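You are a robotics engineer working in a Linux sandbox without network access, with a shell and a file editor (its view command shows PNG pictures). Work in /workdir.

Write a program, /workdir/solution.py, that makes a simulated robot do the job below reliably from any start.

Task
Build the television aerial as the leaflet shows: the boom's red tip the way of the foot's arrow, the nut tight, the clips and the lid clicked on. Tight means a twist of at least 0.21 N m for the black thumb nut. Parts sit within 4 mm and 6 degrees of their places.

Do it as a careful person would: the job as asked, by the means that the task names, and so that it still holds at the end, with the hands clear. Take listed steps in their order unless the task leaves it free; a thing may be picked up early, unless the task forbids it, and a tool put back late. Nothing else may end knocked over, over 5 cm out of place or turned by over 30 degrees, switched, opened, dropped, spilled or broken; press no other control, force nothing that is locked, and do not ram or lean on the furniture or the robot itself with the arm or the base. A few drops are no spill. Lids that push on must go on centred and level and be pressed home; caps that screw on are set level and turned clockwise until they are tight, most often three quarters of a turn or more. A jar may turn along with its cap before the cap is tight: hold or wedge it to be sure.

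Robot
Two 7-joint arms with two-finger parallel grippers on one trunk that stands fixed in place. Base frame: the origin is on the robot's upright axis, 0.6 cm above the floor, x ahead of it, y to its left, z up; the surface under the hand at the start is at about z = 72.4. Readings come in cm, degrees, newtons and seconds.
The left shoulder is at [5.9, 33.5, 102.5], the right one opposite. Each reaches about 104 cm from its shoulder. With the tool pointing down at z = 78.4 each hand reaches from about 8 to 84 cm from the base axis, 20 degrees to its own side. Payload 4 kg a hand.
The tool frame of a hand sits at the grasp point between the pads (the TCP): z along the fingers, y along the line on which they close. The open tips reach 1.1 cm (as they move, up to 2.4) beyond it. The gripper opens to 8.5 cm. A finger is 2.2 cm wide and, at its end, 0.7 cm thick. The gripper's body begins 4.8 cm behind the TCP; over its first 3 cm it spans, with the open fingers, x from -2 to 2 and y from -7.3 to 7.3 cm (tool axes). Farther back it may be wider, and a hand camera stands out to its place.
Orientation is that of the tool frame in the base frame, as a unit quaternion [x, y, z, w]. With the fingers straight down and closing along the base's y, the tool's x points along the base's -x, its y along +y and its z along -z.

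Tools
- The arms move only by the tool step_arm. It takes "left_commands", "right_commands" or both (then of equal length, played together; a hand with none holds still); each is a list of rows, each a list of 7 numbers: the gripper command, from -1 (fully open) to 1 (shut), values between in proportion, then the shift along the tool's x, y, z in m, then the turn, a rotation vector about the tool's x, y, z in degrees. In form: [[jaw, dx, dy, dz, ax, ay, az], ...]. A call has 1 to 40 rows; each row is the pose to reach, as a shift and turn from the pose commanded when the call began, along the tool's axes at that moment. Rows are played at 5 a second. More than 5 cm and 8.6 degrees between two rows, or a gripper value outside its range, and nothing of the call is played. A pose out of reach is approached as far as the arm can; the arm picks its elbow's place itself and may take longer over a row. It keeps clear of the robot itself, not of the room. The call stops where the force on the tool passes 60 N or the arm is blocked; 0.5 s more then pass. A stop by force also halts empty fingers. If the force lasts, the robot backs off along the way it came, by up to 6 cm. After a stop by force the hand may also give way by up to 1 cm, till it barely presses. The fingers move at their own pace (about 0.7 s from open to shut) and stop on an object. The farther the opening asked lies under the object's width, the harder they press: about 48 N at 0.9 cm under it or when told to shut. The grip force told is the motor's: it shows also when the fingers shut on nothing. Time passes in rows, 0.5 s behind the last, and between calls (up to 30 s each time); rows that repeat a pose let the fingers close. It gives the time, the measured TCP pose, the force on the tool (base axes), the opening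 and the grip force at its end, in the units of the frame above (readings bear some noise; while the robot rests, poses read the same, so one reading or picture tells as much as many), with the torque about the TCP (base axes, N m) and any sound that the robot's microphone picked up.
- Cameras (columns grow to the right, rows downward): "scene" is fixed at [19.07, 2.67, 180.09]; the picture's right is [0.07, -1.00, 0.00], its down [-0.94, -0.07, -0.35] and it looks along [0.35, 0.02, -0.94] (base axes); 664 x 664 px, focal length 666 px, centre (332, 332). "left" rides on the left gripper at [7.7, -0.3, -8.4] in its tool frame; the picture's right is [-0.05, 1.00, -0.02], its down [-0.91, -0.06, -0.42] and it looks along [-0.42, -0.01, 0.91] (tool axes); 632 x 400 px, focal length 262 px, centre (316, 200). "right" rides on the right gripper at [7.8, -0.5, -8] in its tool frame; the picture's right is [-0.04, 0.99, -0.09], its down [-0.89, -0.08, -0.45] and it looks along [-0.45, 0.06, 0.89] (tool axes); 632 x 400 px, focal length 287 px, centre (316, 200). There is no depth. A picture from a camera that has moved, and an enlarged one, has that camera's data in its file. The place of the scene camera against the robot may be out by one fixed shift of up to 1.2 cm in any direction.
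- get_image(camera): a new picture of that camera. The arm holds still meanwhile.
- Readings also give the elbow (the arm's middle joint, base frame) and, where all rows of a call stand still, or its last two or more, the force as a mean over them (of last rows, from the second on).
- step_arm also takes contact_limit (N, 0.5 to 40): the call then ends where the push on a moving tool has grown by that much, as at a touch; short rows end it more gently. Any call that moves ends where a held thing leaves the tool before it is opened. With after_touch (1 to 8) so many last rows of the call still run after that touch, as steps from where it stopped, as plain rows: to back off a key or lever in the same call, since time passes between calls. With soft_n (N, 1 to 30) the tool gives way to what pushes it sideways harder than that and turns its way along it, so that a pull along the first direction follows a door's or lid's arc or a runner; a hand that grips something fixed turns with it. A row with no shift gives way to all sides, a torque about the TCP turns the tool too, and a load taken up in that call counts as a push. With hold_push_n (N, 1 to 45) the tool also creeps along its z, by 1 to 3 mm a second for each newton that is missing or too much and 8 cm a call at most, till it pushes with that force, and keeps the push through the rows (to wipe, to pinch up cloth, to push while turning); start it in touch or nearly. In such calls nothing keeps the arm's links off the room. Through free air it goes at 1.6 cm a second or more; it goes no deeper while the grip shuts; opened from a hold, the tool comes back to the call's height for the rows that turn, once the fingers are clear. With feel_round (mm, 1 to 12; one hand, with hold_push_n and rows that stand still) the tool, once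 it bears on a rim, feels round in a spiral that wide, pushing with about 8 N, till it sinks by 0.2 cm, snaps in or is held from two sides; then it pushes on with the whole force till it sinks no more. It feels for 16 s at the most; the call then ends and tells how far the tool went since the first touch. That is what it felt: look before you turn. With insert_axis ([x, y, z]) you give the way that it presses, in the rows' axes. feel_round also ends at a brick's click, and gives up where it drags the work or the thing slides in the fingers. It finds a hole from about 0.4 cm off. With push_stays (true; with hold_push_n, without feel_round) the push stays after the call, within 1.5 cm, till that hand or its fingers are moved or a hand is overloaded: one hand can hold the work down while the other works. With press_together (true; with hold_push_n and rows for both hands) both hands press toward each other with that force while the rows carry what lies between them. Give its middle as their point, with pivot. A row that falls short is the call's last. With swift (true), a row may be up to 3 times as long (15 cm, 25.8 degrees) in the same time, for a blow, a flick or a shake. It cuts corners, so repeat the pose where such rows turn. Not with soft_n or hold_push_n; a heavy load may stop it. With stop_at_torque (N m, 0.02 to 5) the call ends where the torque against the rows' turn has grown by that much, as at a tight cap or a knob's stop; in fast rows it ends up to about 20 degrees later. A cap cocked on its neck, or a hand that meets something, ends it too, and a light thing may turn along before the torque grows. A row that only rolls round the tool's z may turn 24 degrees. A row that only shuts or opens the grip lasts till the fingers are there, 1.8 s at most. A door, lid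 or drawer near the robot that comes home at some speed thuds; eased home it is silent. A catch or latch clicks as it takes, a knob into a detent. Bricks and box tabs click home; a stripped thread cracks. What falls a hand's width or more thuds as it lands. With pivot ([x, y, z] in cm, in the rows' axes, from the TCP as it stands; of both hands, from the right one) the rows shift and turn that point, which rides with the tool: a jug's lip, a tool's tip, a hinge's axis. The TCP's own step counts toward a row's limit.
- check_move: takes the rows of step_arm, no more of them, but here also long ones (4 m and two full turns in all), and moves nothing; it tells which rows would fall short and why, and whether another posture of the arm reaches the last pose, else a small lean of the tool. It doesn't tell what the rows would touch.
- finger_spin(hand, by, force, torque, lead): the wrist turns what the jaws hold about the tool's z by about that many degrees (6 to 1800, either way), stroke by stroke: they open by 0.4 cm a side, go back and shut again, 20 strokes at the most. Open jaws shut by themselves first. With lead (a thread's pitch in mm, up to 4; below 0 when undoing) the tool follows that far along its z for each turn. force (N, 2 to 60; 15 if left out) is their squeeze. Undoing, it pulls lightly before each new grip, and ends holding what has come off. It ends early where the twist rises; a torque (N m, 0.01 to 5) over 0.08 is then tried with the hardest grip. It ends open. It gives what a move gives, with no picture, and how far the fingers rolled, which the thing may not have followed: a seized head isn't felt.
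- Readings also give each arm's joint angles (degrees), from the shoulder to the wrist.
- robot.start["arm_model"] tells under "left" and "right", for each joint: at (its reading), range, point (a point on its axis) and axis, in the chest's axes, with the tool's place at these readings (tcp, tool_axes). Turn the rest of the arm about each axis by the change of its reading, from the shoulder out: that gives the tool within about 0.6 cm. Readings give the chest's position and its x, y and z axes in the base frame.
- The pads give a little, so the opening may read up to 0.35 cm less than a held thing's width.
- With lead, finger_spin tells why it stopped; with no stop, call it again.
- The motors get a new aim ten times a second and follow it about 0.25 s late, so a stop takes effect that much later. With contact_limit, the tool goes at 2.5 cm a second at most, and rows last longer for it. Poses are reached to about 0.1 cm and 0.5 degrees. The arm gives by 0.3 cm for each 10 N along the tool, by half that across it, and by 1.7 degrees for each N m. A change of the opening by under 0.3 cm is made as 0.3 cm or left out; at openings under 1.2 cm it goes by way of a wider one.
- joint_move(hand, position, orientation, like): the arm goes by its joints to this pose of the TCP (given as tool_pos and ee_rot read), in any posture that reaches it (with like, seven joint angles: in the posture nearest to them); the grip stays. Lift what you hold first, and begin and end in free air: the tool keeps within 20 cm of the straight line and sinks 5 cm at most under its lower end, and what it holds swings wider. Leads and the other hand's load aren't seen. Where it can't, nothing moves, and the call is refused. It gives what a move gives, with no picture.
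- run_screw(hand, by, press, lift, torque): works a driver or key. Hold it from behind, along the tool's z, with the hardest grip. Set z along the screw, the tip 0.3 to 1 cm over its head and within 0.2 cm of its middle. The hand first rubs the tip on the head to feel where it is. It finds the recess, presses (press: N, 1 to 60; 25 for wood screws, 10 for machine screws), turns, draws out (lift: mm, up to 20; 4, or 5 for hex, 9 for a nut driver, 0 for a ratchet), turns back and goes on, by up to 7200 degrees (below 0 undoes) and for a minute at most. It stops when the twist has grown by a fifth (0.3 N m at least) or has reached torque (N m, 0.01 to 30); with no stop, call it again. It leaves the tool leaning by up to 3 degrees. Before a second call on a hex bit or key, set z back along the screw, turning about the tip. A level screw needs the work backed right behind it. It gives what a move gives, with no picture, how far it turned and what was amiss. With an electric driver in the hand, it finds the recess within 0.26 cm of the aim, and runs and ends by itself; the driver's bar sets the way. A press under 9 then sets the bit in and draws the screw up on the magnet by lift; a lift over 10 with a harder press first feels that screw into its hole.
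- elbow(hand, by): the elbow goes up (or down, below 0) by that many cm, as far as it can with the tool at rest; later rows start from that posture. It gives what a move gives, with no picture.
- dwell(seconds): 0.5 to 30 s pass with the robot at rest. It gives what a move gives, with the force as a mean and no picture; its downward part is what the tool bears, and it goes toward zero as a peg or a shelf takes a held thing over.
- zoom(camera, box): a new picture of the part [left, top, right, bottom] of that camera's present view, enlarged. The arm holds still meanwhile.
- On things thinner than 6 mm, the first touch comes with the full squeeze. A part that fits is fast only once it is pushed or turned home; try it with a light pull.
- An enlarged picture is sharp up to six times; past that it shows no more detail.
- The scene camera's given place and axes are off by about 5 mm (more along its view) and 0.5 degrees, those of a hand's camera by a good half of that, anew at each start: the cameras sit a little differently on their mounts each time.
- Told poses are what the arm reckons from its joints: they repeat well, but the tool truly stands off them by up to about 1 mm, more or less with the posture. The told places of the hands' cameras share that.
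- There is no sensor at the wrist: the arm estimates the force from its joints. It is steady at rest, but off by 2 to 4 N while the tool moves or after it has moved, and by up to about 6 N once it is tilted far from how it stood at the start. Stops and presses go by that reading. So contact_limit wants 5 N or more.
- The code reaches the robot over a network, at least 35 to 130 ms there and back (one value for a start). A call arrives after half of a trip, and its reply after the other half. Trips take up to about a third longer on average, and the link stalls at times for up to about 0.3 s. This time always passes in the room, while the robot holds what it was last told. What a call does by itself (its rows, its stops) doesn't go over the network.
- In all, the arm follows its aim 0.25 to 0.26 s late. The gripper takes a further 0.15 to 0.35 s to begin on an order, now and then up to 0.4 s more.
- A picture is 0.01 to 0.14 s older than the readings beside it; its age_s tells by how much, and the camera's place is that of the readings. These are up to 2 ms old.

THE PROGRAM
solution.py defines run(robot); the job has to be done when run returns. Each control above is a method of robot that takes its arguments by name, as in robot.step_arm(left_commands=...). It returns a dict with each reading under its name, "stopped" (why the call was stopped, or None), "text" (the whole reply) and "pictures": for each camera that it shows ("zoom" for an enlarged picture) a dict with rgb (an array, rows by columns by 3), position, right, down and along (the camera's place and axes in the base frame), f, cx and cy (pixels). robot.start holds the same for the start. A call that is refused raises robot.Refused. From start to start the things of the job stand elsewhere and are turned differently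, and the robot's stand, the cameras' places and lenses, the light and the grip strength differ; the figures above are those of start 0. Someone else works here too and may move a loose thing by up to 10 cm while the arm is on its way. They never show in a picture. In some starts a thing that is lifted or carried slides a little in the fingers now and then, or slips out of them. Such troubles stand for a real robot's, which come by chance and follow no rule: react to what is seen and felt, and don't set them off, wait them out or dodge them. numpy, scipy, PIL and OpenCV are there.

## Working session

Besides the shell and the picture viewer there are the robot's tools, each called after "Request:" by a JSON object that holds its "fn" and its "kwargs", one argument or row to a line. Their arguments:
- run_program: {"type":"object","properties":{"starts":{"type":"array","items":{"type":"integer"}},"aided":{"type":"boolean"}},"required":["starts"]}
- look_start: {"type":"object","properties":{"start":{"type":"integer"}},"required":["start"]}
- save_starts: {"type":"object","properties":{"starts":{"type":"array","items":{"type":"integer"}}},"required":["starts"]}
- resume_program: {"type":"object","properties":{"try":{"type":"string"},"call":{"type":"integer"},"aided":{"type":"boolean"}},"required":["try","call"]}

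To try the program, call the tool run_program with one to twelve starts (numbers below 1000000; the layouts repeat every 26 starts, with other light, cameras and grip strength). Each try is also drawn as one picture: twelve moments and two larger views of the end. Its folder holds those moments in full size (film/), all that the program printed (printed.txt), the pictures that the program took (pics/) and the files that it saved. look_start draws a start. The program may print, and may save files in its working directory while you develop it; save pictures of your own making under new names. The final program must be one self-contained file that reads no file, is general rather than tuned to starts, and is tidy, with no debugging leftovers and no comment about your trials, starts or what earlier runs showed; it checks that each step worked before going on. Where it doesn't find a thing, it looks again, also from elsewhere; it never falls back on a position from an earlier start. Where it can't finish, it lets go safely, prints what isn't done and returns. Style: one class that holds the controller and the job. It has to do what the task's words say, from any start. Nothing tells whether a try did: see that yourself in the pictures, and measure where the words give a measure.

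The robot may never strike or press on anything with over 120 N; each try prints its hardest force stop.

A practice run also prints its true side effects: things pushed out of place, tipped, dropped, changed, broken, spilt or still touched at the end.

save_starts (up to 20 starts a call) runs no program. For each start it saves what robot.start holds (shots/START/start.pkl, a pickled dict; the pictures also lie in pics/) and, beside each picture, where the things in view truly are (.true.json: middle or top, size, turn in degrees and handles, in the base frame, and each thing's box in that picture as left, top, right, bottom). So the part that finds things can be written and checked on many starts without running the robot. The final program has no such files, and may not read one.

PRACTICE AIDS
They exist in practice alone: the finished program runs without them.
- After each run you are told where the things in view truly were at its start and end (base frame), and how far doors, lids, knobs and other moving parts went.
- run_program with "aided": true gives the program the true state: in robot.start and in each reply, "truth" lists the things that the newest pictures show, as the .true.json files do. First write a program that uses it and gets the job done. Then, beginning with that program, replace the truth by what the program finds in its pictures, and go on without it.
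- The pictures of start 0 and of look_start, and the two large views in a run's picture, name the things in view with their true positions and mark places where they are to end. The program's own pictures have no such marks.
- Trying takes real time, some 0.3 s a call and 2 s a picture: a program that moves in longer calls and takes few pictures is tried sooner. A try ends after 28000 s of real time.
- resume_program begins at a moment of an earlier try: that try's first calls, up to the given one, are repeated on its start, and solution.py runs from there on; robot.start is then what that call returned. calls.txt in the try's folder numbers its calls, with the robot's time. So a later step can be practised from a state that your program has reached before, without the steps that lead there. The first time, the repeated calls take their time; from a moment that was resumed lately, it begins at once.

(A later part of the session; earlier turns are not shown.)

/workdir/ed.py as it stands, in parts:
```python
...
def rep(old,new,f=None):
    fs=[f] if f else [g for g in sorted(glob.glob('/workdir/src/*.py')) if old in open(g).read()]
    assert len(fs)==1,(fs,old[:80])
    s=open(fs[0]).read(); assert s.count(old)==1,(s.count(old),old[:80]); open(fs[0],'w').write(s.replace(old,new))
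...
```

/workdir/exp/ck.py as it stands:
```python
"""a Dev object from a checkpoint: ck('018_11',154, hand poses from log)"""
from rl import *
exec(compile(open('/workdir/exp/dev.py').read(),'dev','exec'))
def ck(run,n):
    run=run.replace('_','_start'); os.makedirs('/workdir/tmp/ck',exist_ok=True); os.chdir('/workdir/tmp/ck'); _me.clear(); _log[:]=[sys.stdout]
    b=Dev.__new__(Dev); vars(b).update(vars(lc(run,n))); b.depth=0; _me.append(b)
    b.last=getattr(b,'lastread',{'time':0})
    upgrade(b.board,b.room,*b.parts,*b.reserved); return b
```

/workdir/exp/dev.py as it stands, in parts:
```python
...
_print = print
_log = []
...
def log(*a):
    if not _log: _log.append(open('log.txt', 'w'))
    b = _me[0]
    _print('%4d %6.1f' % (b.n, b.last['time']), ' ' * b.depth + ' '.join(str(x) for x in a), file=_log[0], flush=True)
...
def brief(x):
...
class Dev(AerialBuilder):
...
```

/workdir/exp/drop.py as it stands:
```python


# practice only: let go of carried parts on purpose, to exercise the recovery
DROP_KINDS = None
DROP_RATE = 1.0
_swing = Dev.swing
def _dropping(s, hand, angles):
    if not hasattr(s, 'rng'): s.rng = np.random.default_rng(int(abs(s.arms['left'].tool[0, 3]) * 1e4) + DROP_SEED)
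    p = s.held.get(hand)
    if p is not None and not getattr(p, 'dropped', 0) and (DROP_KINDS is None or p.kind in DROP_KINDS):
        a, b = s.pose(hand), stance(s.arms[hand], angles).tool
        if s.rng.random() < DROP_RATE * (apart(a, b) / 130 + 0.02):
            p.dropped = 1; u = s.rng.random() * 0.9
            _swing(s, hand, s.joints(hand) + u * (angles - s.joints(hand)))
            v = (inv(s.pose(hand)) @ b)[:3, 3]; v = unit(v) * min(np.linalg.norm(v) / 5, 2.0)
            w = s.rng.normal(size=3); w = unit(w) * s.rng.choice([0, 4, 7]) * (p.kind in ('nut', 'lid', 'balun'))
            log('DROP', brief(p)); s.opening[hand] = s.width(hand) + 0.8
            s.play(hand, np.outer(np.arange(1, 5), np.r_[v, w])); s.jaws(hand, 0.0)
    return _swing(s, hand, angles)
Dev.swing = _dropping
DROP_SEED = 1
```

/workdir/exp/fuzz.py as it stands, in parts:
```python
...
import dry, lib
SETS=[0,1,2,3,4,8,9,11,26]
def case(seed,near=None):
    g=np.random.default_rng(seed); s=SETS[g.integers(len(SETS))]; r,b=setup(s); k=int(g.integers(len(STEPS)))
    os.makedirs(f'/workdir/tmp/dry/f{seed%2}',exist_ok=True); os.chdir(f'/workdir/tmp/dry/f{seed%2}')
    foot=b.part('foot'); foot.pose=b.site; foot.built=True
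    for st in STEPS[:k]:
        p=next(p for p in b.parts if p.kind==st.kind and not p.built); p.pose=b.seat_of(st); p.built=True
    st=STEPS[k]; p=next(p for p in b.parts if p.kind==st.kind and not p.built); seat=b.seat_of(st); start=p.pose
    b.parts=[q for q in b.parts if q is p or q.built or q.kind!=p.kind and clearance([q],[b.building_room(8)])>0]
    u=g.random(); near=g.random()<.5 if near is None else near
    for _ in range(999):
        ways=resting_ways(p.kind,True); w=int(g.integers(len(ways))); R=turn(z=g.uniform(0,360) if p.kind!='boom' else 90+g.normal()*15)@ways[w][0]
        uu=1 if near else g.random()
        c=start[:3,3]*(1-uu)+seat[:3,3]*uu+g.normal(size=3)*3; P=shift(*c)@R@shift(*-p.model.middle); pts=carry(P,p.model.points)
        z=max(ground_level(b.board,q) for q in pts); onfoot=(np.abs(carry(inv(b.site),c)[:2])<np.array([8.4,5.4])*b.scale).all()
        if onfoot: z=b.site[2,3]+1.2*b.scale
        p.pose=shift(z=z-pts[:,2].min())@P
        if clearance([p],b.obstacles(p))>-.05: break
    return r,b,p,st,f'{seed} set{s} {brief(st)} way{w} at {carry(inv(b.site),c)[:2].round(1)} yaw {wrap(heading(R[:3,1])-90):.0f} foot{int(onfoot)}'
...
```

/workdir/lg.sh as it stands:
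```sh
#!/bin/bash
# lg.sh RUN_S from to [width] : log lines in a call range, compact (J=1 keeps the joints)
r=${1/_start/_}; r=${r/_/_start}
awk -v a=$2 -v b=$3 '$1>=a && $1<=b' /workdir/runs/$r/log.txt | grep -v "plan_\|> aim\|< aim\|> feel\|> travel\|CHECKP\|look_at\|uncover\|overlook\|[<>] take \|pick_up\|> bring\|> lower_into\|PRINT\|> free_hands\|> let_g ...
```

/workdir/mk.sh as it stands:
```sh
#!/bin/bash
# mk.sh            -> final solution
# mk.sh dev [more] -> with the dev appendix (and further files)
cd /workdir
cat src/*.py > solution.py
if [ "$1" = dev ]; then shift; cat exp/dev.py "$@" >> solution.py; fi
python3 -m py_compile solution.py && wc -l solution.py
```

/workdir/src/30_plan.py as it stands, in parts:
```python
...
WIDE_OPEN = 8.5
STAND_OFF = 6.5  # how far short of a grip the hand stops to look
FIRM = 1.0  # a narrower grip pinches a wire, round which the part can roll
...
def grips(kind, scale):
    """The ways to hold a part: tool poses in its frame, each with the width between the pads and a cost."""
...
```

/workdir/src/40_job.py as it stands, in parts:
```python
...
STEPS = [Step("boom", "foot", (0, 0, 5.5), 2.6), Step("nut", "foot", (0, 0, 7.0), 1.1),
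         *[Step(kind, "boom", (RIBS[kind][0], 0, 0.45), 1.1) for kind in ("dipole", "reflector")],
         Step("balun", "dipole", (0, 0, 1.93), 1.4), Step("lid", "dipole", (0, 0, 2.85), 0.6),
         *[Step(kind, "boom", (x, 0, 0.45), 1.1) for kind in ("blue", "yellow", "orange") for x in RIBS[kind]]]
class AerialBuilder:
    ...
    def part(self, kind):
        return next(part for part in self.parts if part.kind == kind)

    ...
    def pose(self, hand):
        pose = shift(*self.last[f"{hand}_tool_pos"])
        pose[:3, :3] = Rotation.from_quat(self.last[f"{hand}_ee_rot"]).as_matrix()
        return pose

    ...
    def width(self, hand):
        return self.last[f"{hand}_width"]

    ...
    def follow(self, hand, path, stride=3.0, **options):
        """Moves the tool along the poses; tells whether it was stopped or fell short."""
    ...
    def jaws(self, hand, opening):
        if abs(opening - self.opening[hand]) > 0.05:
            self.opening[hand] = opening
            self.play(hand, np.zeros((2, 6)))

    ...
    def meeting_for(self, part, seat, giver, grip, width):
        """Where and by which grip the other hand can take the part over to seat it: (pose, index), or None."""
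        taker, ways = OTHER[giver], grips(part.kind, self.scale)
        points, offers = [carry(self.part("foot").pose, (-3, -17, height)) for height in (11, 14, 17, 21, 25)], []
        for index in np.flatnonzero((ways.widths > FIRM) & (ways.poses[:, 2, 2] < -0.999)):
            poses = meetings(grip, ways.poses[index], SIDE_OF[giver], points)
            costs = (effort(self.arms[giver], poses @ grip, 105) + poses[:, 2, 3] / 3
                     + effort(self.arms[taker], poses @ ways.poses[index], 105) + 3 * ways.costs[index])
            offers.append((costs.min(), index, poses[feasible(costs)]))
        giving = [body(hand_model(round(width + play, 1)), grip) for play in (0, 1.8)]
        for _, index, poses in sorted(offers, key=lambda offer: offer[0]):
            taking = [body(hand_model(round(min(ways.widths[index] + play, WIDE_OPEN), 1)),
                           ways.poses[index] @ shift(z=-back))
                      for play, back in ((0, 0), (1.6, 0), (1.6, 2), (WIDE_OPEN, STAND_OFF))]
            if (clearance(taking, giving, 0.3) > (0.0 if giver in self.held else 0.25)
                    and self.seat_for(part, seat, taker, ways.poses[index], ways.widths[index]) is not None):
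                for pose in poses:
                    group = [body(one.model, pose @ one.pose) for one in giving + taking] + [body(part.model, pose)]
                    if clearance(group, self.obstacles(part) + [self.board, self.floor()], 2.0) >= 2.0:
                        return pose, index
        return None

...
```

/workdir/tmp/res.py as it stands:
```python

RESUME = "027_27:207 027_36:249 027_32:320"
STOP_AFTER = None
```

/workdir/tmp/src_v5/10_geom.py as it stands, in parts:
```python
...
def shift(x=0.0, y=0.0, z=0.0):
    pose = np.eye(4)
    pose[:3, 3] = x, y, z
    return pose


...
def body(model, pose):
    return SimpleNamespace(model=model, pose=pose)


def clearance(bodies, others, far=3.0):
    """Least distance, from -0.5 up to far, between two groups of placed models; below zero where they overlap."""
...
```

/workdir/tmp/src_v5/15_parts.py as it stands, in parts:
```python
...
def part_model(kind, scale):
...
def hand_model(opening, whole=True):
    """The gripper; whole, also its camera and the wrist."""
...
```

```bash
cd /workdir && ./lg.sh 028_27 226 258 170 | grep -v "joint\|\. [lr] \|park\|withdraw\|recover\|place_foot\|install"; grep "< plan" runs/028_start27/log.txt | head -5; cd exp; cat > nutho.py <<'E'
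from ck import *
from ck import _print,_log
b=ck('028_27',241); _log[:]=[open('/dev/null','w')]; _print('scale',b.scale)
for kind in ('nut','lid','balun','dipole'):
  for s in (0.92,0.95,1.0,1.08):
    W=grips(kind,s); best={}
    tk=[i for i in np.flatnonzero((W.widths>FIRM)&(W.poses[:,2,2]<-.999))]
    pit=np.degrees(np.arccos(np.clip(-W.poses[:,2,2],-1,1))).round()
    for p in (90,120,150,180):
        gi=[i for i in np.flatnonzero(pit==p) if kind!='nut' or abs(W.poses[i,1,1])>.999][:24]; c=[]
        for i in gi:
            giving=[body(hand_model(round(W.widths[i]+play,1)),W.poses[i]) for play in (0,1.8)]
            for j in tk:
                if kind=='nut' and abs(W.poses[j,0,1])<.999: continue
                taking=[body(hand_model(round(min(W.widths[j]+play,WIDE_OPEN),1)),W.poses[j]@shift(z=-back)) for play,back in ((0,0),(1.6,0),(1.6,2),(WIDE_OPEN,STAND_OFF))]
                c.append(clearance(taking,giving,0.6))
        best[p]=round(float(max(c)),2) if c else None
    _print(kind,s,best)
E
OMP_NUM_THREADS=1 python3 nutho.py
```

```text
226 < views_over [view view view]
226 find nut [214,220,226] None nutP(73.82 -35.91 75.75 y-7.7 t88.5) ERR [ 0.06 -0.02 0.07] yaw -7.7/-98.0 tilt 88.5/90 z [73.9,77.6] cpu 1
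226 > move_aside nutP(73.82 -35.91 75.75 y-7.7 t88.5)
227 > inspect right nutP(73.82 -35.91 75.75 y-7.7 t88.5)
229 refit nutP(73.78 -35.94 75.66 y-7.6 t89.8) sc 0.84 ERR [ 0.02 -0.05 -0.04] yaw -7.6/-98.0 tilt 89.8/90 z [73.9,77.6] sc 0.84 n152 mv [-0.03 -0.03 -0.09] 1.3 sc 0.70 n
229 > close_on right nutP(73.78 -35.94 75.66 y-7.6 t89.8) 385 1.50
233 > set_down right
233 > free_place right
233 < free_place P(67.60 -35.66 75.79 y-7.2 t90.0)
238 > inspect right nutP(67.62 -35.67 75.66 y-7.0 t90.0)
241 refit nutP(67.57 -35.68 75.59 y-7.2 t89.9) sc 0.88 ERR [ 0.01 0.02 -0.11] yaw -7.2/-97.0 tilt 89.9/90 z [73.8,77.5] sc 0.88 n170 mv [-0.04 -0.01 -0.08] 0.3 sc 0.65 n1
241 refit orangeP(70.77 -30.35 75.21 y87.7 t90.5) True sc 0.73 n148 mv [-0. -0.02 -0.03] 1.6 ERR [ 0.03 -0.05 0.1 ] yaw 87.7/88.0 tilt 90.5/90 z [74.4,75.9]
241 RAISE no way to grip the nut
242 > fetch nut P(34.39 3.28 80.33 y87.8 t0.1)
242 > move_aside nutP(67.57 -35.68 75.59 y-7.2 t89.9)
243 > inspect right nutP(67.57 -35.68 75.59 y-7.2 t89.9)
245 refit nutP(67.56 -35.69 75.56 y-7.2 t89.8) sc 0.89 ERR [-0. 0. -0.13] yaw -7.2/-97.0 tilt 89.8/90 z [73.8,77.5] sc 0.89 n170 mv [-0.01 -0.01 -0.02] 0.0 sc 0.65 n182 m
245 refit orangeP(70.77 -30.36 75.17 y87.8 t89.6) True sc 0.72 n148 mv [ 0. -0.01 -0.04] 0.9 ERR [ 0.03 -0.06 0.08] yaw 87.8/88.0 tilt 89.6/90 z [74.4,75.9]
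245 > close_on right nutP(67.56 -35.69 75.56 y-7.2 t89.8) 162 1.50
249 > set_down right
249 > free_place right
249 < free_place P(65.10 -35.57 75.79 y-2.0 t90.0)
254 > inspect right nutP(65.08 -35.59 75.59 y-2.1 t90.3)
257 refit nutP(65.03 -35.61 75.57 y-1.9 t89.9) sc 0.89 ERR [-0.02 -0.04 -0.13] yaw -1.9/-92.0 tilt 89.9/90 z [73.8,77.5] sc 0.89 n172 mv [-0.05 -0.02 -0.02] 0.4 sc 0.65 n
257 refit orangeP(70.72 -30.32 75.12 y87.8 t89.2) True sc 0.77 n135 mv [-0.06 0.04 -0.04] 0.5 ERR [-0.03 -0.02 0.04] yaw 87.8/88.0 tilt 89.2/90 z [74.4,75.9]
257 RAISE no way to grip the nut
258 > fetch nut P(34.39 3.28 80.33 y87.8 t0.1)
258 > move_aside nutP(65.03 -35.61 75.57 y-1.9 t89.9)
 226  295.0        < plan_grip [right 385 1.50] cpu 0.0
 242  354.9        < plan_grip [right 162 1.50] cpu 0.0
 258  428.4        < plan_grip [right 162 1.50] cpu 0.0
 274  537.6        < plan_grip [right 162 1.50] cpu 0.0
 290  653.9      < plan_grip [right 162 1.50] cpu 0.0
scale 0.94
nut 0.92 {90: 0.2, 120: 0.2, 150: 0.23, 180: 0.3}
nut 0.95 {90: 0.25, 120: 0.25, 150: 0.3, 180: 0.36}
nut 1.0 {90: 0.3, 120: 0.3, 150: 0.34, 180: 0.43}
nut 1.08 {90: 0.4, 120: 0.4, 150: 0.46, 180: 0.57}
lid 0.92 {90: 0.6, 120: 0.6, 150: 0.6, 180: 0.6}
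lid 0.95 {90: 0.6, 120: 0.6, 150: 0.6, 180: 0.6}
lid 1.0 {90: 0.6, 120: 0.6, 150: 0.6, 180: 0.6}
lid 1.08 {90: 0.6, 120: 0.6, 150: 0.6, 180: 0.6}
balun 0.92 {90: 0.6, 120: 0.6, 150: 0.6, 180: 0.6}
balun 0.95 {90: 0.6, 120: 0.6, 150: 0.6, 180: 0.6}
balun 1.0 {90: 0.6, 120: 0.6, 150: 0.6, 180: 0.6}
balun 1.08 {90: 0.6, 120: 0.6, 150: 0.6, 180: 0.6}
dipole 0.92 {90: 0.6, 120: 0.6, 150: 0.6, 180: 0.6}
dipole 0.95 {90: 0.6, 120: 0.6, 150: 0.6, 180: 0.6}
dipole 1.0 {90: 0.6, 120: 0.6, 150: 0.6, 180: 0.6}
dipole 1.08 {90: 0.6, 120: 0.6, 150: 0.6, 180: 0.6}
```

```bash
cd /workdir && python3 - <<'E'
import sys; sys.path.insert(0,'/workdir')
from ed import *
rep('''        giving = [body(hand_model(round(width + play, 1)), grip) for play in (0, 1.8)]
''','''        giving = [body(hand_model(round(width + play, 1)), grip) for play in (0, 1.8)]
        least = 0.0 if giver in self.held else 0.15 if part.kind == "nut" else 0.25
''')
rep("(clearance(taking, giving, 0.3) > (0.0 if giver in self.held else 0.25)","(clearance(taking, giving, 0.3) > least")
E
./mk.sh dev tmp/res.py; n=$(grep "> hand_over" runs/029_start36/log.txt | head -1 | awk '{print $1}'); ./lg.sh 029_36 $n $((n+20)) 170 | grep -v joint
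```

```text
1929 solution.py
275 . l 11 {10.0} T(63.55 22.57 81.34 y-57 l0,-0) F [-0.6,0.3,-0.8] w 2.8 g 63.6 
275 > hand_over left P(36.82 3.39 80.75 y93.1 t0.1)
280 refit_held nutP(53.84 3.43 82.39 y-90.0 t45.4) sc 0.81 n96 mv [-0.15 0.01 -0.04] 0.3 sc 0.80 n94 mv [-0.18 0.04 -0.06] 0.5 ERR [-0.16 0.07 -0.15] yaw -90.0/69.0 tilt 
280 > close_on right nutP(53.84 3.43 82.39 y-90.0 t45.4) 1404 1.60
281 . r 2 T(53.95 -3.28 89.11 y0 l0,45) F [-0.2,-0.5,-1.0] w 4.51 g 0.1 
282 . r 17 {6.0} T(53.90 1.30 84.41 y0 l-0,45) F [-0.8,0.7,-1.2] w 4.51 g 0.0 
283 . r 2 T(53.89 1.35 84.46 y-0 l0,45) F [-1.3,0.7,-0.7] w 2.8 g 63.7 
284 . l 2 T(53.99 3.70 84.42 y-90 l0,-45) F [-0.3,0.9,-0.4] w 4.64 g 0.1 
285 . l 6 T(54.01 8.31 89.04 y-90 l0,-45) F [0.1,-0.5,0.6] w 4.64 g 0.1 
286 < hand_over right
286 < fetch right cpu 4.8
286 > seat right nut@0
291 refit_held nutP(36.77 3.37 83.60 y-56.6 t0.5) sc 0.83 n110 mv [-0.05 -0.02 -0.02] 0.4 sc 0.83 n110 mv [-0.08 -0.04 -0.05] 0.7 ERR [-0.12 -0.02 -0.17] yaw -56.6/108.0 
291 refit_aerial sc 0.85 n595 mv [-0.07 0.05 -0.01] 0.0 [ERR [-0.04 -0.01 -0.05] yaw 93.3/93.0 tilt 0.0/0 z [79.2,81.2]]
291 refit footP(36.77 3.45 73.54 y93.3 t0.1) True sc 0.80 n317 mv [0.01 0.02 0.02] 0.2 ERR [-0.04 -0.04 0.02] yaw 93.3/93.0 tilt 0.1/0 z [73.5,81.9]
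292 . r 1 T(36.78 3.50 85.57 y33 l0,0) F [-1.1,-0.4,-1.1] w 2.8 g 64.0 
293 . r 14 {7.0} T(36.81 3.51 84.35 y33 l0,0) F [-0.2,-1.2,-0.2] w 2.8 g 63.8 STOP row 10: touch 
293 < bring [right nutP(36.74 3.46 81.40 y-56.8 t0.2)] cpu 5.3
293 > tighten right
294 . l 2 T(39.98 42.03 102.95 y0 l-0,-0) F [-0.4,0.0,-0.1] w 4.03 g 0.0 
```

Request:
{"fn": "resume_program", "kwargs": {
  "try": "027_start27",
  "call": 207,
  "aided": true
}}

```text
start 27: the program ran to its end; ended at 608 s after 63 calls; force stops 0; side effects: none; picture: runs/031_start27/film.png
truly, at the start (base frame, cm): aerial foot middle [62.2, -13.0, 78.2], turned -89.0 degrees; aerial boom middle [50.3, -5.4, 75.3], turned 88.0 degrees; green balun board middle [56.5, 11.7, 75.1], turned -159.0 degrees; black thumb nut middle [75.2, -39.7, 75.2], turned -68.0 degrees; long reflector rod middle [61.1, 30.6, 75.8], turned 79.0 degrees; folded dipole loop middle [61.0, 24.0, 75.9], turned 77.0 degrees; grey dipole lid middle [60.6, 18.1, 75.0], turned 158.0 degrees; blue director rod middle [52.3, -39.8, 75.1], turned -176.0 degrees; blue director rod middle [47.1, -44.6, 75.1], turned -19.0 degrees; yellow director rod middle [71.3, -48.4, 74.5], turned -100.0 degrees; yellow director rod middle [60.5, -44.4, 75.1], turned -63.0 degrees; orange director rod middle [52.9, -29.4, 75.8], turned 84.0 degrees; orange director rod middle [70.8, -28.9, 75.1], turned 87.0 degrees; green work board middle [61.8, -5.5, 74.0], turned -92.0 degrees; aerial leaflet middle [88.3, -7.0, 86.3], turned -92.0 degrees; red valve middle [60.4, 42.6, 77.7], turned -112.0 degrees
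truly, at the end (base frame, cm): aerial foot middle [34.6, 3.1, 77.4], turned 87.0 degrees; aerial boom middle [34.6, 3.4, 79.7], turned 87.0 degrees; green balun board middle [56.5, 11.7, 75.1], turned -159.0 degrees; black thumb nut middle [34.6, 3.1, 81.0], turned 20.0 degrees; long reflector rod middle [61.2, 30.6, 75.8], turned 79.0 degrees; folded dipole loop middle [61.1, 24.0, 75.9], turned 77.0 degrees; grey dipole lid middle [60.6, 18.1, 75.0], turned 158.0 degrees; blue director rod middle [52.3, -39.8, 75.1], turned -177.0 degrees; blue director rod middle [47.2, -44.6, 75.1], turned -20.0 degrees; yellow director rod middle [71.3, -48.4, 74.5], turned -100.0 degrees; yellow director rod middle [60.5, -44.4, 75.1], turned -63.0 degrees; orange director rod middle [52.9, -29.4, 75.8], turned 84.0 degrees; orange director rod middle [70.8, -28.9, 75.1], turned 88.0 degrees; green work board middle [61.8, -5.5, 74.0], turned -92.0 degrees
end: stage 6 calls 270 t 608.3 cpu 5 MB 262
```

```bash
cd /workdir/exp && free -m | head -2; python3 - <<'E'
s=open('fuzz.py').read()
s=s.replace("SETS=[0,1,2,3,4,8,9,11,26]","SETS=list(range(100,126))")
s=s.replace("    foot=b.part('foot'); foot.pose=b.site","    b.scale=float(g.choice([.925,.925,1.09,b.scale]))\n    for q in b.parts: q.model=part_model(q.kind,b.scale)\n    foot=b.part('foot'); foot.pose=b.site")
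s=s.replace("k=int(g.integers(len(STEPS)))","k=int(g.choice([0,1,1,2,2,3,4,4,5,5,6,7,8,9,10,11]))").replace("set{s} ","set{s} s{b.scale} ")
open('fuzz.py','w').write(s)
E
export OMP_NUM_THREADS=1; (timeout 560 python3 fuzz.py 1000 1400 > ../tmp/z0.txt 2>&1 & timeout 560 python3 fuzz.py 1001 1400 > ../tmp/z1.txt 2>&1; wait); cat ../tmp/z0.txt ../tmp/z1.txt | grep -c "^OK"; cat ../tmp/z0.txt ../tmp/z1.txt | grep -v "^OK" | cut -c1-220
```

```text
               total        used        free      shared  buff/cache   available
Mem:            3984         367        3615          13         250        3616
168
```

```bash
cd /workdir && cat > exp/drop2.py <<'E'
DROP_SEED = 2
DROP_RATE = 0.6
_look = Dev.look_at_seat
def _near(s, hand, step):
    p = s.held.get(hand)
    if p is not None and not getattr(p, 'dropped', 0) and s.rng.random() < 0.22:
        p.dropped = 1; d = s.rng.normal(size=2) * s.rng.choice([0.3, 1.5, 3.0])
        s.follow(hand, [shift(z=2.0) @ s.pose(hand), shift(*d, 2.0) @ s.pose(hand)], 1.0)
        log('DROP', brief(p)); s.jaws(hand, s.width(hand) + 0.8); s.jaws(hand, 0.0)
    return _look(s, hand, step)
Dev.look_at_seat = _near
_follow = Dev.follow
def _foot(s, hand, path, *a, **k):
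    p = s.held.get(hand)
    if p is not None and p.kind == 'foot' and len(path) > 5 and not getattr(p, 'dropped', 0) and s.rng.random() < 0.4:
        p.dropped = 1; _follow(s, hand, path[:int(s.rng.integers(2, len(path)))], *a, **k)
        log('DROP', brief(p)); s.jaws(hand, s.width(hand) + 0.8); _follow(s, hand, [shift(z=6.5) @ s.pose(hand)]); s.jaws(hand, 0.0)
    return _follow(s, hand, path, *a, **k)
Dev.follow = _foot
E
./mk.sh dev exp/drop.py exp/drop2.py
```

```text
1966 solution.py
```

Request:
{"fn": "run_program", "kwargs": {
  "starts": [37,38,48,50,66,75,77,85,86],
  "aided": true
}}

```text
start 37: the program ran to its end; ended at 1113 s after 658 calls; force stops 0; side effects: none; picture: runs/032_start37/film.png
truly, at the start (base frame, cm): aerial foot middle [73.1, 18.0, 77.9], turned 163.0 degrees; aerial boom middle [56.1, 5.2, 74.6], turned 86.0 degrees; green balun board middle [63.4, 31.5, 74.4], turned 31.0 degrees; black thumb nut middle [68.9, -32.7, 74.5], turned 134.0 degrees; long reflector rod middle [77.8, 40.3, 75.2], turned -82.0 degrees; folded dipole loop middle [70.6, 34.2, 75.3], turned -85.0 degrees; grey dipole lid middle [61.9, 1.6, 74.3], turned -42.0 degrees; blue director rod middle [56.7, -25.5, 75.2], turned -105.0 degrees; blue director rod middle [71.9, -32.5, 75.2], turned -93.0 degrees; yellow director rod middle [77.8, -18.6, 74.4], turned -99.0 degrees; yellow director rod middle [56.5, -34.0, 74.4], turned 115.0 degrees; orange director rod middle [59.4, -21.6, 75.2], turned -107.0 degrees; orange director rod middle [74.9, -24.7, 75.2], turned -113.0 degrees; green work board middle [67.3, 4.8, 73.2], turned -94.0 degrees; red valve middle [67.4, 53.1, 76.9], turned -114.0 degrees
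truly, at the end (base frame, cm): aerial foot middle [33.6, -22.9, 77.1], turned 88.0 degrees; aerial boom middle [33.6, -22.5, 79.7], turned 89.0 degrees; green balun board middle [33.3, -36.3, 82.2], turned -92.0 degrees; black thumb nut middle [33.6, -22.9, 81.2], turned 71.0 degrees; long reflector rod middle [33.2, -42.4, 80.8], turned -91.0 degrees; folded dipole loop middle [33.3, -36.4, 80.9], turned -92.0 degrees; grey dipole lid middle [62.7, -5.2, 74.3], turned -22.0 degrees; blue director rod middle [56.7, -25.5, 75.2], turned -105.0 degrees; blue director rod middle [64.5, -12.9, 75.2], turned -93.0 degrees; yellow director rod middle [77.8, -18.6, 74.4], turned -100.0 degrees; yellow director rod middle [56.5, -33.9, 74.4], turned 117.0 degrees; orange director rod middle [59.4, -21.6, 75.2], turned -107.0 degrees; orange director rod middle [71.0, -27.9, 75.2], turned -112.0 degrees; red valve middle [67.4, 53.1, 76.9], turned -114.0 degrees; black metal valve middle [67.7, 58.9, 76.7], turned -54.0 degrees; tall glass valve middle [73.3, 52.7, 78.5], turned -124.0 degrees
[123] lid slipped; [253] dipole slipped; [336] reflector slipped; [418] balun slipped; [444] lid isn't where it was; [590] no way to grip lid; [609] lid isn't where it was; [632] no way to grip lid; [636] no way to grip lid; [640] no way to grip lid; [644] no way to grip lid; [648] no way to grip lid; [652] no way to grip lid; [656] no way to grip lid; [656] not done: lid, blue, blue, yellow, yellow, orange, orange; end: stage 9 calls 658 t 1113.3 cpu 207 MB 482

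start 38: the program ran to its end; ended at 1747 s after 964 calls; force stops 0; side effects: none; picture: runs/032_start38/film.png
truly, at the start (base frame, cm): aerial foot middle [71.3, -8.9, 77.5], turned 146.0 degrees; aerial boom middle [55.1, -7.5, 74.4], turned 85.0 degrees; green balun board middle [61.3, 7.9, 74.3], turned -60.0 degrees; black thumb nut middle [57.5, -24.2, 74.4], turned -106.0 degrees; long reflector rod middle [68.2, 31.8, 74.3], turned -59.0 degrees; folded dipole loop middle [69.7, 22.9, 75.1], turned -80.0 degrees; grey dipole lid middle [70.1, 15.2, 74.1], turned 114.0 degrees; blue director rod middle [72.3, -34.4, 75.0], turned -94.0 degrees; blue director rod middle [76.7, -39.7, 74.3], turned -109.0 degrees; yellow director rod middle [58.3, -37.5, 75.0], turned -107.0 degrees; yellow director rod middle [53.5, -42.6, 75.0], turned -93.0 degrees; orange director rod middle [58.6, -30.5, 75.0], turned -89.0 degrees; orange director rod middle [61.9, -50.3, 73.6], turned -145.0 degrees; green work board middle [66.5, -8.2, 73.1], turned -95.0 degrees
truly, at the end (base frame, cm): aerial foot middle [42.9, -0.8, 76.8], turned 58.0 degrees; aerial boom middle [43.1, -0.5, 79.2], turned 57.0 degrees; black thumb nut middle [42.9, -0.8, 80.6], turned -111.0 degrees; long reflector rod middle [32.9, -16.4, 80.2], turned 59.0 degrees; folded dipole loop middle [36.0, -11.6, 80.4], turned -123.0 degrees; grey dipole lid middle [36.0, -11.6, 82.3], turned 57.0 degrees; blue director rod middle [38.8, -7.2, 80.2], turned -123.0 degrees; blue director rod middle [41.1, -3.7, 80.2], turned -122.0 degrees; yellow director rod middle [45.3, 2.9, 80.2], turned -123.0 degrees; yellow director rod middle [47.7, 6.6, 80.2], turned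 -123.0 degrees; orange director rod middle [50.1, 10.4, 80.2], turned -122.0 degrees; orange director rod middle [40.7, 22.9, 73.5], turned -95.0 degrees; red valve middle [66.4, 39.0, 76.8], turned -115.0 degrees; green work board middle [66.5, -8.2, 73.1], turned -95.0 degrees; black metal valve middle [66.9, 44.9, 76.6], turned -55.0 degrees; tall glass valve middle [72.5, 38.4, 78.5], turned -125.0 degrees
[202] dipole slipped; [300] reflector slipped; [336] balun slipped; [385] lid slipped; [654] orange slipped; [683] no free way for right hand; [694] orange isn't where it was; [738] foot has been moved; [776] foot has been moved; [813] foot has been moved; [850] foot has been moved; [887] foot has been moved; [924] foot has been moved; [961] foot has been moved; [961] not done: orange; end: stage 15 calls 964 t 1746.5 cpu 429 MB 428

start 48: the program ran to its end; ended at 1545 s after 1500 calls; force stops 0; side effects: none; picture: runs/032_start48/film.png
truly, at the start (base frame, cm): aerial foot middle [65.9, 7.8, 78.3], turned 102.0 degrees; aerial boom middle [52.8, 3.6, 75.3], turned 87.0 degrees; green balun board middle [59.8, 28.7, 75.1], turned -92.0 degrees; black thumb nut middle [59.8, -14.9, 75.2], turned -109.0 degrees; long reflector rod middle [63.9, 43.9, 75.1], turned -128.0 degrees; folded dipole loop middle [65.2, 36.0, 75.9], turned 71.0 degrees; grey dipole lid middle [75.0, 27.2, 75.0], turned -1.0 degrees; blue director rod middle [49.4, -23.1, 75.1], turned -109.0 degrees; blue director rod middle [70.4, -39.8, 74.5], turned -90.0 degrees; yellow director rod middle [67.9, -22.7, 75.8], turned -167.0 degrees; yellow director rod middle [52.2, -32.3, 75.8], turned 19.0 degrees; orange director rod middle [53.2, -37.9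, 74.8], turned -95.0 degrees; orange director rod middle [76.4, -28.0, 75.1], turned 10.0 degrees; green work board middle [63.5, 3.3, 73.9], turned -93.0 degrees; red valve middle [62.6, 51.3, 77.8], turned -113.0 degrees; tall glass valve middle [75.0, 48.3, 78.9], turned -89.0 degrees
truly, at the end (base frame, cm): aerial foot middle [35.7, -27.3, 77.6], turned 87.0 degrees; aerial boom middle [35.7, -27.0, 79.9], turned 86.0 degrees; green balun board middle [59.8, 28.7, 75.1], turned -92.0 degrees; black thumb nut middle [77.8, -18.2, 75.0], turned 106.0 degrees; long reflector rod middle [63.9, 43.9, 75.1], turned -129.0 degrees; folded dipole loop middle [65.2, 36.0, 75.9], turned 71.0 degrees; grey dipole lid middle [75.0, 27.2, 75.0], turned -1.0 degrees; blue director rod middle [49.4, -23.1, 75.1], turned -111.0 degrees; blue director rod middle [70.4, -39.9, 74.5], turned -91.0 degrees; yellow director rod middle [67.9, -22.7, 75.8], turned -167.0 degrees; yellow director rod middle [52.2, -32.3, 75.8], turned 19.0 degrees; orange director rod middle [53.2, -38.2, 74.7], turned -95.0 degrees; orange director rod middle [76.4, -28.0, 75.1], turned 9.0 degrees; red valve middle [62.6, 51.3, 77.8], turned -113.0 degrees; black metal valve middle [62.9, 57.4, 77.6], turned -53.0 degrees; gold valve middle [63.2, 63.6, 77.8], turned -83.0 degrees
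[133] foot slipped; [215] nut slipped; [220] nut isn't where it was; [279] nut isn't in its seat; [432] nut isn't where it seemed; [579] nut isn't where it seemed; [738] nut isn't where it was; [883] nut isn't where it was; [1035] nut isn't where it seemed; [1196] nut isn't where it seemed; [1356] nut isn't where it was; [1356] not done: nut, dipole, reflector, balun, lid, blue, blue, yellow, yellow, orange, orange; end: stage 5 calls 1500 t 1545.3 cpu 459 MB 480

start 50: the program ran to its end; ended at 2598 s after 2041 calls; force stops 0; side effects: ae mid on the floor; picture: runs/032_start50/film.png
truly, at the start (base frame, cm): aerial foot middle [76.6, -6.4, 76.9], turned 78.0 degrees; aerial boom middle [57.6, 0.5, 73.8], turned -95.0 degrees; green balun board middle [67.7, 21.5, 73.7], turned -91.0 degrees; black thumb nut middle [64.0, 17.4, 73.8], turned -156.0 degrees; long reflector rod middle [73.0, 36.6, 74.4], turned -91.0 degrees; folded dipole loop middle [70.8, 30.5, 74.5], turned 88.0 degrees; grey dipole lid middle [75.1, 22.1, 73.6], turned -45.0 degrees; blue director rod middle [59.9, -29.7, 74.4], turned 87.0 degrees; blue director rod middle [76.3, -39.5, 73.7], turned -3.0 degrees; yellow director rod middle [64.2, -1.1, 73.7], turned -178.0 degrees; yellow director rod middle [52.8, -40.8, 73.0], turned -57.0 degrees; orange director rod middle [60.6, -21.0, 74.4], turned -78.0 degrees; orange director rod middle [66.9, -44.9, 72.9], turned 58.0 degrees; green work board middle [69.0, -0.2, 72.5], turned -95.0 degrees; red valve middle [69.7, 47.9, 76.3], turned -115.0 degrees; tall glass valve middle [75.9, 47.4, 78.0], turned -125.0 degrees
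truly, at the end (base frame, cm): aerial foot middle [41.5, 3.2, 76.1], turned 85.0 degrees; aerial boom middle [41.5, 3.5, 78.5], turned 85.0 degrees; black thumb nut middle [41.5, 3.2, 79.9], turned -143.0 degrees; long reflector rod middle [40.1, -15.1, 79.5], turned -95.0 degrees; folded dipole loop middle [40.5, -9.5, 79.7], turned 86.0 degrees; blue director rod middle [40.9, -4.3, 79.5], turned -94.0 degrees; blue director rod middle [41.2, -0.2, 79.5], turned -95.0 degrees; yellow director rod middle [41.9, 7.5, 79.5], turned -95.0 degrees; orange director rod middle [60.6, -21.0, 74.4], turned -78.0 degrees; orange director rod middle [66.9, -44.9, 72.9], turned 58.0 degrees; red valve middle [69.7, 47.9, 76.3], turned -115.0 degrees; black metal valve middle [70.2, 53.9, 76.1], turned -55.0 degrees; green work board middle [69.0, -0.2, 72.5], turned -95.0 degrees; tall glass valve middle [75.9, 47.4, 78.0], turned -125.0 degrees; gold valve middle [70.7, 59.9, 76.3], turned -85.0 degrees
[182] nut slipped; [187] nut isn't where it was; [363] lid slipped; [448] blue slipped; [525] blue slipped; [613] yellow slipped; [758] yellow is nowhere to be seen; [924] yellow is nowhere to be seen; [1048] yellow is nowhere to be seen; [1172] yellow is nowhere to be seen; [1296] yellow is nowhere to be seen; [1420] yellow is nowhere to be seen; [1544] yellow is nowhere to be seen; [1668] yellow is nowhere to be seen; [1792] yellow is nowhere to be seen; [1916] yellow is nowhere to be seen; [2040] yellow is nowhere to be seen; [2040] not done: yellow, orange, orange; end: stage 13 calls 2041 t 2598.3 cpu 727 MB 498

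start 66: the program ran to its end; ended at 1740 s after 985 calls; force stops 0; side effects: none; picture: runs/032_start66/film.png
truly, at the start (base frame, cm): aerial foot middle [67.3, -20.2, 78.6], turned -80.0 degrees; aerial boom middle [53.2, -11.4, 75.5], turned 85.0 degrees; green balun board middle [62.0, 4.8, 75.3], turned 71.0 degrees; black thumb nut middle [64.1, -51.1, 75.4], turned -10.0 degrees; long reflector rod middle [73.2, 24.5, 75.3], turned 74.0 degrees; folded dipole loop middle [66.6, 19.4, 76.2], turned -91.0 degrees; grey dipole lid middle [75.7, 8.4, 75.2], turned -8.0 degrees; blue director rod middle [52.5, -46.0, 75.3], turned 34.0 degrees; blue director rod middle [71.9, -45.9, 75.3], turned -83.0 degrees; yellow director rod middle [67.3, -37.4, 76.0], turned -105.0 degrees; yellow director rod middle [38.3, -30.7, 74.5], turned 141.0 degrees; orange director rod middle [53.7, -35.9, 76.0], turned 102.0 degrees; orange director rod middle [71.1, -43.5, 76.0], turned 78.0 degrees; green work board middle [64.5, -12.1, 74.1], turned -95.0 degrees
truly, at the end (base frame, cm): aerial foot middle [38.3, 3.0, 77.8], turned 84.0 degrees; aerial boom middle [38.3, 3.2, 80.3], turned 84.0 degrees; black thumb nut middle [38.3, 3.0, 81.7], turned -47.0 degrees; long reflector rod middle [36.3, -15.7, 81.3], turned 84.0 degrees; folded dipole loop middle [36.9, -10.0, 81.5], turned -96.0 degrees; grey dipole lid middle [36.9, -10.0, 83.4], turned -96.0 degrees; blue director rod middle [37.5, -4.7, 81.3], turned -97.0 degrees; blue director rod middle [37.9, -0.5, 81.3], turned -95.0 degrees; yellow director rod middle [39.3, 11.8, 81.3], turned 85.0 degrees; yellow director rod middle [38.8, 7.4, 81.3], turned -97.0 degrees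; orange director rod middle [39.8, 16.2, 81.3], turned 85.0 degrees; orange director rod middle [40.3, 20.7, 81.3], turned -96.0 degrees; red valve middle [60.9, 35.0, 77.3], turned -141.0 degrees; green work board middle [64.5, -12.2, 74.1], turned -95.0 degrees; aerial leaflet middle [91.6, -14.5, 86.6], turned -95.0 degrees; tall glass valve middle [71.5, 35.4, 79.6], turned -125.0 degrees
[112] boom slipped; [198] nut slipped; [249] nut slipped; [254] nut isn't where it was; [414] balun slipped; [515] blue slipped; [591] blue slipped; [682] yellow slipped; [745] yellow slipped; [822] orange slipped; [908] orange slipped; [983] aerial is built; end: stage 15 calls 985 t 1740.2 cpu 140 MB 379

start 75: the program ran to its end; ended at 1305 s after 707 calls; force stops 0; side effects: none; picture: runs/032_start75/film.png
truly, at the start (base frame, cm): aerial foot middle [64.5, 11.4, 78.6], turned -72.0 degrees; aerial boom middle [53.4, 6.1, 75.7], turned 95.0 degrees; green balun board middle [58.3, 27.2, 75.5], turned 39.0 degrees; black thumb nut middle [80.6, -21.3, 75.6], turned 116.0 degrees; long reflector rod middle [66.5, 49.5, 75.2], turned 93.0 degrees; folded dipole loop middle [60.8, 37.2, 76.3], turned -165.0 degrees; grey dipole lid middle [69.1, 43.5, 75.4], turned 164.0 degrees; blue director rod middle [61.1, -21.6, 76.2], turned -87.0 degrees; blue director rod middle [81.5, -33.0, 75.4], turned -85.0 degrees; yellow director rod middle [64.8, -31.8, 75.5], turned -80.0 degrees; yellow director rod middle [58.8, -27.3, 76.2], turned 109.0 degrees; orange director rod middle [40.1, -15.1, 74.7], turned 41.0 degrees; orange director rod middle [63.7, -7.9, 75.5], turned 43.0 degrees; green work board middle [64.4, 7.4, 74.4], turned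 -85.0 degrees; red valve middle [56.7, 55.0, 78.1], turned -105.0 degrees; tall glass valve middle [62.8, 55.5, 79.7], turned -115.0 degrees
truly, at the end (base frame, cm): aerial foot middle [38.0, 3.0, 77.9], turned 96.0 degrees; aerial boom middle [37.9, 3.3, 80.2], turned 97.0 degrees; black thumb nut middle [38.0, 3.0, 81.6], turned 160.0 degrees; long reflector rod middle [40.1, -14.6, 81.2], turned 97.0 degrees; folded dipole loop middle [39.5, -9.2, 81.3], turned -83.0 degrees; grey dipole lid middle [39.5, -9.2, 83.2], turned 97.0 degrees; blue director rod middle [38.9, -4.2, 81.2], turned -83.0 degrees; blue director rod middle [38.4, -0.2, 81.2], turned -84.0 degrees; yellow director rod middle [36.9, 11.5, 81.2], turned -83.0 degrees; yellow director rod middle [37.4, 7.3, 81.2], turned 97.0 degrees; orange director rod middle [35.9, 19.9, 81.2], turned -82.0 degrees; orange director rod middle [36.4, 15.7, 81.2], turned -82.0 degrees; red valve middle [56.7, 55.0, 78.1], turned -105.0 degrees; black metal valve middle [56.2, 60.9, 77.9], turned -45.0 degrees; tall glass valve middle [62.8, 55.5, 79.7], turned -115.0 degrees; gold valve middle [55.6, 66.8, 78.1], turned -75.0 degrees
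[284] reflector slipped; [435] blue slipped; [471] orange isn't where it was; [705] aerial is built; end: stage 15 calls 707 t 1304.9 cpu 80 MB 348

start 77: the program ran to its end; ended at 1570 s after 787 calls; force stops 0; side effects: none; picture: runs/032_start77/film.png
truly, at the start (base frame, cm): aerial foot middle [70.6, 9.8, 77.4], turned 4.0 degrees; aerial boom middle [58.7, 6.5, 74.5], turned 89.0 degrees; green balun board middle [66.2, 28.0, 74.3], turned 65.0 degrees; black thumb nut middle [64.5, -4.2, 74.4], turned -98.0 degrees; long reflector rod middle [70.2, 45.3, 74.3], turned -58.0 degrees; folded dipole loop middle [69.3, 35.3, 75.1], turned -77.0 degrees; grey dipole lid middle [65.7, 21.1, 74.2], turned 159.0 degrees; blue director rod middle [46.7, -11.7, 73.5], turned 167.0 degrees; blue director rod middle [78.5, -36.4, 73.5], turned -93.0 degrees; yellow director rod middle [59.9, -18.9, 75.0], turned 96.0 degrees; yellow director rod middle [58.7, -29.3, 74.3], turned 166.0 degrees; orange director rod middle [74.5, -16.2, 75.0], turned 164.0 degrees; orange director rod middle [85.6, -23.2, 73.7], turned 12.0 degrees; green work board middle [69.5, 6.5, 73.1], turned -91.0 degrees; red valve middle [62.0, 55.6, 76.5], turned -140.0 degrees
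truly, at the end (base frame, cm): aerial foot middle [42.9, 29.0, 76.6], turned 89.0 degrees; aerial boom middle [42.9, 29.3, 78.9], turned 89.0 degrees; black thumb nut middle [42.9, 29.0, 80.3], turned -9.0 degrees; long reflector rod middle [42.5, 11.3, 79.9], turned -91.0 degrees; folded dipole loop middle [42.6, 16.8, 80.1], turned -92.0 degrees; grey dipole lid middle [42.6, 16.8, 81.9], turned 89.0 degrees; blue director rod middle [42.8, 21.7, 79.9], turned 89.0 degrees; blue director rod middle [42.8, 25.8, 79.9], turned -91.0 degrees; yellow director rod middle [43.0, 33.2, 79.9], turned 89.0 degrees; yellow director rod middle [47.6, 22.0, 74.9], turned 41.0 degrees; orange director rod middle [74.5, -16.2, 75.0], turned 164.0 degrees; orange director rod middle [85.7, -23.2, 73.7], turned 12.0 degrees; red valve middle [62.0, 55.6, 76.5], turned -140.0 degrees; black metal valve middle [67.4, 60.6, 76.9], turned -51.0 degrees; tall glass valve middle [73.6, 54.2, 78.8], turned -121.0 degrees
[126] boom slipped; [252] dipole slipped; [300] reflector slipped; [386] balun slipped; [488] blue slipped; [494] blue isn't in its seat; [571] blue slipped; [687] yellow slipped; [717] yellow is caught; [738] yellow isn't where it was; [761] no way to grip yellow; [765] no way to grip yellow; [769] no way to grip yellow; [773] no way to grip yellow; [777] no way to grip yellow; [781] no way to grip yellow; [785] no way to grip yellow; [785] not done: yellow, orange, orange; end: stage 13 calls 787 t 1569.5 cpu 271 MB 362

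start 85: the program ran to its end; ended at 1772 s after 837 calls; force stops 0; side effects: none; picture: runs/032_start85/film.png
truly, at the start (base frame, cm): aerial foot middle [66.3, 4.6, 78.7], turned 147.0 degrees; aerial boom middle [52.3, 3.2, 75.4], turned 95.0 degrees; green balun board middle [55.1, 23.7, 75.2], turned -169.0 degrees; black thumb nut middle [63.1, -25.9, 75.4], turned 104.0 degrees; long reflector rod middle [63.7, 43.6, 76.0], turned -90.0 degrees; folded dipole loop middle [61.0, 37.0, 76.1], turned 102.0 degrees; grey dipole lid middle [62.6, 29.7, 75.1], turned -170.0 degrees; blue director rod middle [41.7, -23.3, 74.5], turned 169.0 degrees; blue director rod middle [70.9, -29.3, 76.0], turned 105.0 degrees; yellow director rod middle [72.7, -18.2, 76.0], turned 132.0 degrees; yellow director rod middle [61.0, -37.5, 75.2], turned -85.0 degrees; orange director rod middle [51.4, -36.1, 75.2], turned -175.0 degrees; orange director rod middle [73.6, -24.2, 76.0], turned 96.0 degrees; green work board middle [63.2, 4.5, 74.0], turned -85.0 degrees; red valve middle [51.1, 52.9, 77.3], turned -99.0 degrees; tall glass valve middle [61.9, 52.5, 79.6], turned -115.0 degrees
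truly, at the end (base frame, cm): aerial foot middle [36.3, 3.1, 77.9], turned 95.0 degrees; aerial boom middle [36.3, 3.5, 80.4], turned 95.0 degrees; black thumb nut middle [36.3, 3.1, 81.9], turned -111.0 degrees; long reflector rod middle [38.1, -16.1, 81.5], turned -84.0 degrees; folded dipole loop middle [37.5, -10.2, 81.7], turned 96.0 degrees; grey dipole lid middle [37.5, -10.2, 83.7], turned -84.0 degrees; blue director rod middle [37.0, -4.7, 81.5], turned -84.0 degrees; blue director rod middle [36.6, -0.3, 81.5], turned -85.0 degrees; yellow director rod middle [35.9, 7.8, 81.5], turned 96.0 degrees; yellow director rod middle [35.4, 12.4, 81.5], turned -85.0 degrees; orange director rod middle [35.0, 17.0, 81.5], turned -84.0 degrees; orange director rod middle [34.6, 21.5, 81.5], turned 96.0 degrees; red valve middle [51.1, 52.9, 77.3], turned -99.0 degrees; black metal valve middle [55.1, 58.0, 77.7], turned -45.0 degrees; tall glass valve middle [61.9, 52.5, 79.6], turned -115.0 degrees; white cartridge fuse middle [61.4, 58.6, 75.6], turned -85.0 degrees
[112] blue slipped; [152] fingers met something over boom; [186] foot slipped; [293] dipole slipped; [360] reflector slipped; [542] blue slipped; [615] yellow slipped; [780] orange slipped; [836] aerial is built; end: stage 15 calls 837 t 1772.2 cpu 183 MB 427

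start 86: the program ran to its end; ended at 2487 s after 1940 calls; force stops 0; side effects: ae long on the floor; picture: runs/032_start86/film.png
truly, at the start (base frame, cm): aerial foot middle [64.2, 26.3, 78.1], turned 22.0 degrees; aerial boom middle [53.5, 15.7, 75.0], turned 95.0 degrees; green balun board middle [59.1, 52.7, 74.8], turned -11.0 degrees; black thumb nut middle [59.9, -5.4, 75.0], turned 165.0 degrees; long reflector rod middle [59.6, 49.6, 75.6], turned 92.0 degrees; folded dipole loop middle [61.9, 45.7, 75.7], turned 95.0 degrees; grey dipole lid middle [67.3, 39.4, 74.7], turned 7.0 degrees; blue director rod middle [52.1, -15.1, 74.8], turned -175.0 degrees; blue director rod middle [63.6, -27.3, 74.3], turned -122.0 degrees; yellow director rod middle [74.8, -10.9, 74.9], turned 112.0 degrees; yellow director rod middle [57.6, -27.5, 74.5], turned -139.0 degrees; orange director rod middle [60.9, -12.6, 75.6], turned 41.0 degrees; orange director rod middle [84.7, -26.5, 74.1], turned 135.0 degrees; green work board middle [64.5, 14.3, 73.7], turned -85.0 degrees; red valve middle [56.9, 61.9, 77.4], turned -105.0 degrees; aerial leaflet middle [91.6, 16.8, 86.1], turned -85.0 degrees
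truly, at the end (base frame, cm): 
[186] nut slipped; [338] dipole slipped; [412] balun slipped; [512] blue slipped; [657] blue is nowhere to be seen; [823] blue is nowhere to be seen; [947] blue is nowhere to be seen; [1071] blue is nowhere to be seen; [1195] blue is nowhere to be seen; [1319] blue is nowhere to be seen; [1443] blue is nowhere to be seen; [1567] blue is nowhere to be seen; [1691] blue is nowhere to be seen; [1815] blue is nowhere to be seen; [1939] blue is nowhere to be seen; [1939] not done: blue, yellow, yellow, orange, orange; end: stage 11 calls 1940 t 2486.5 cpu 796 MB 481
```

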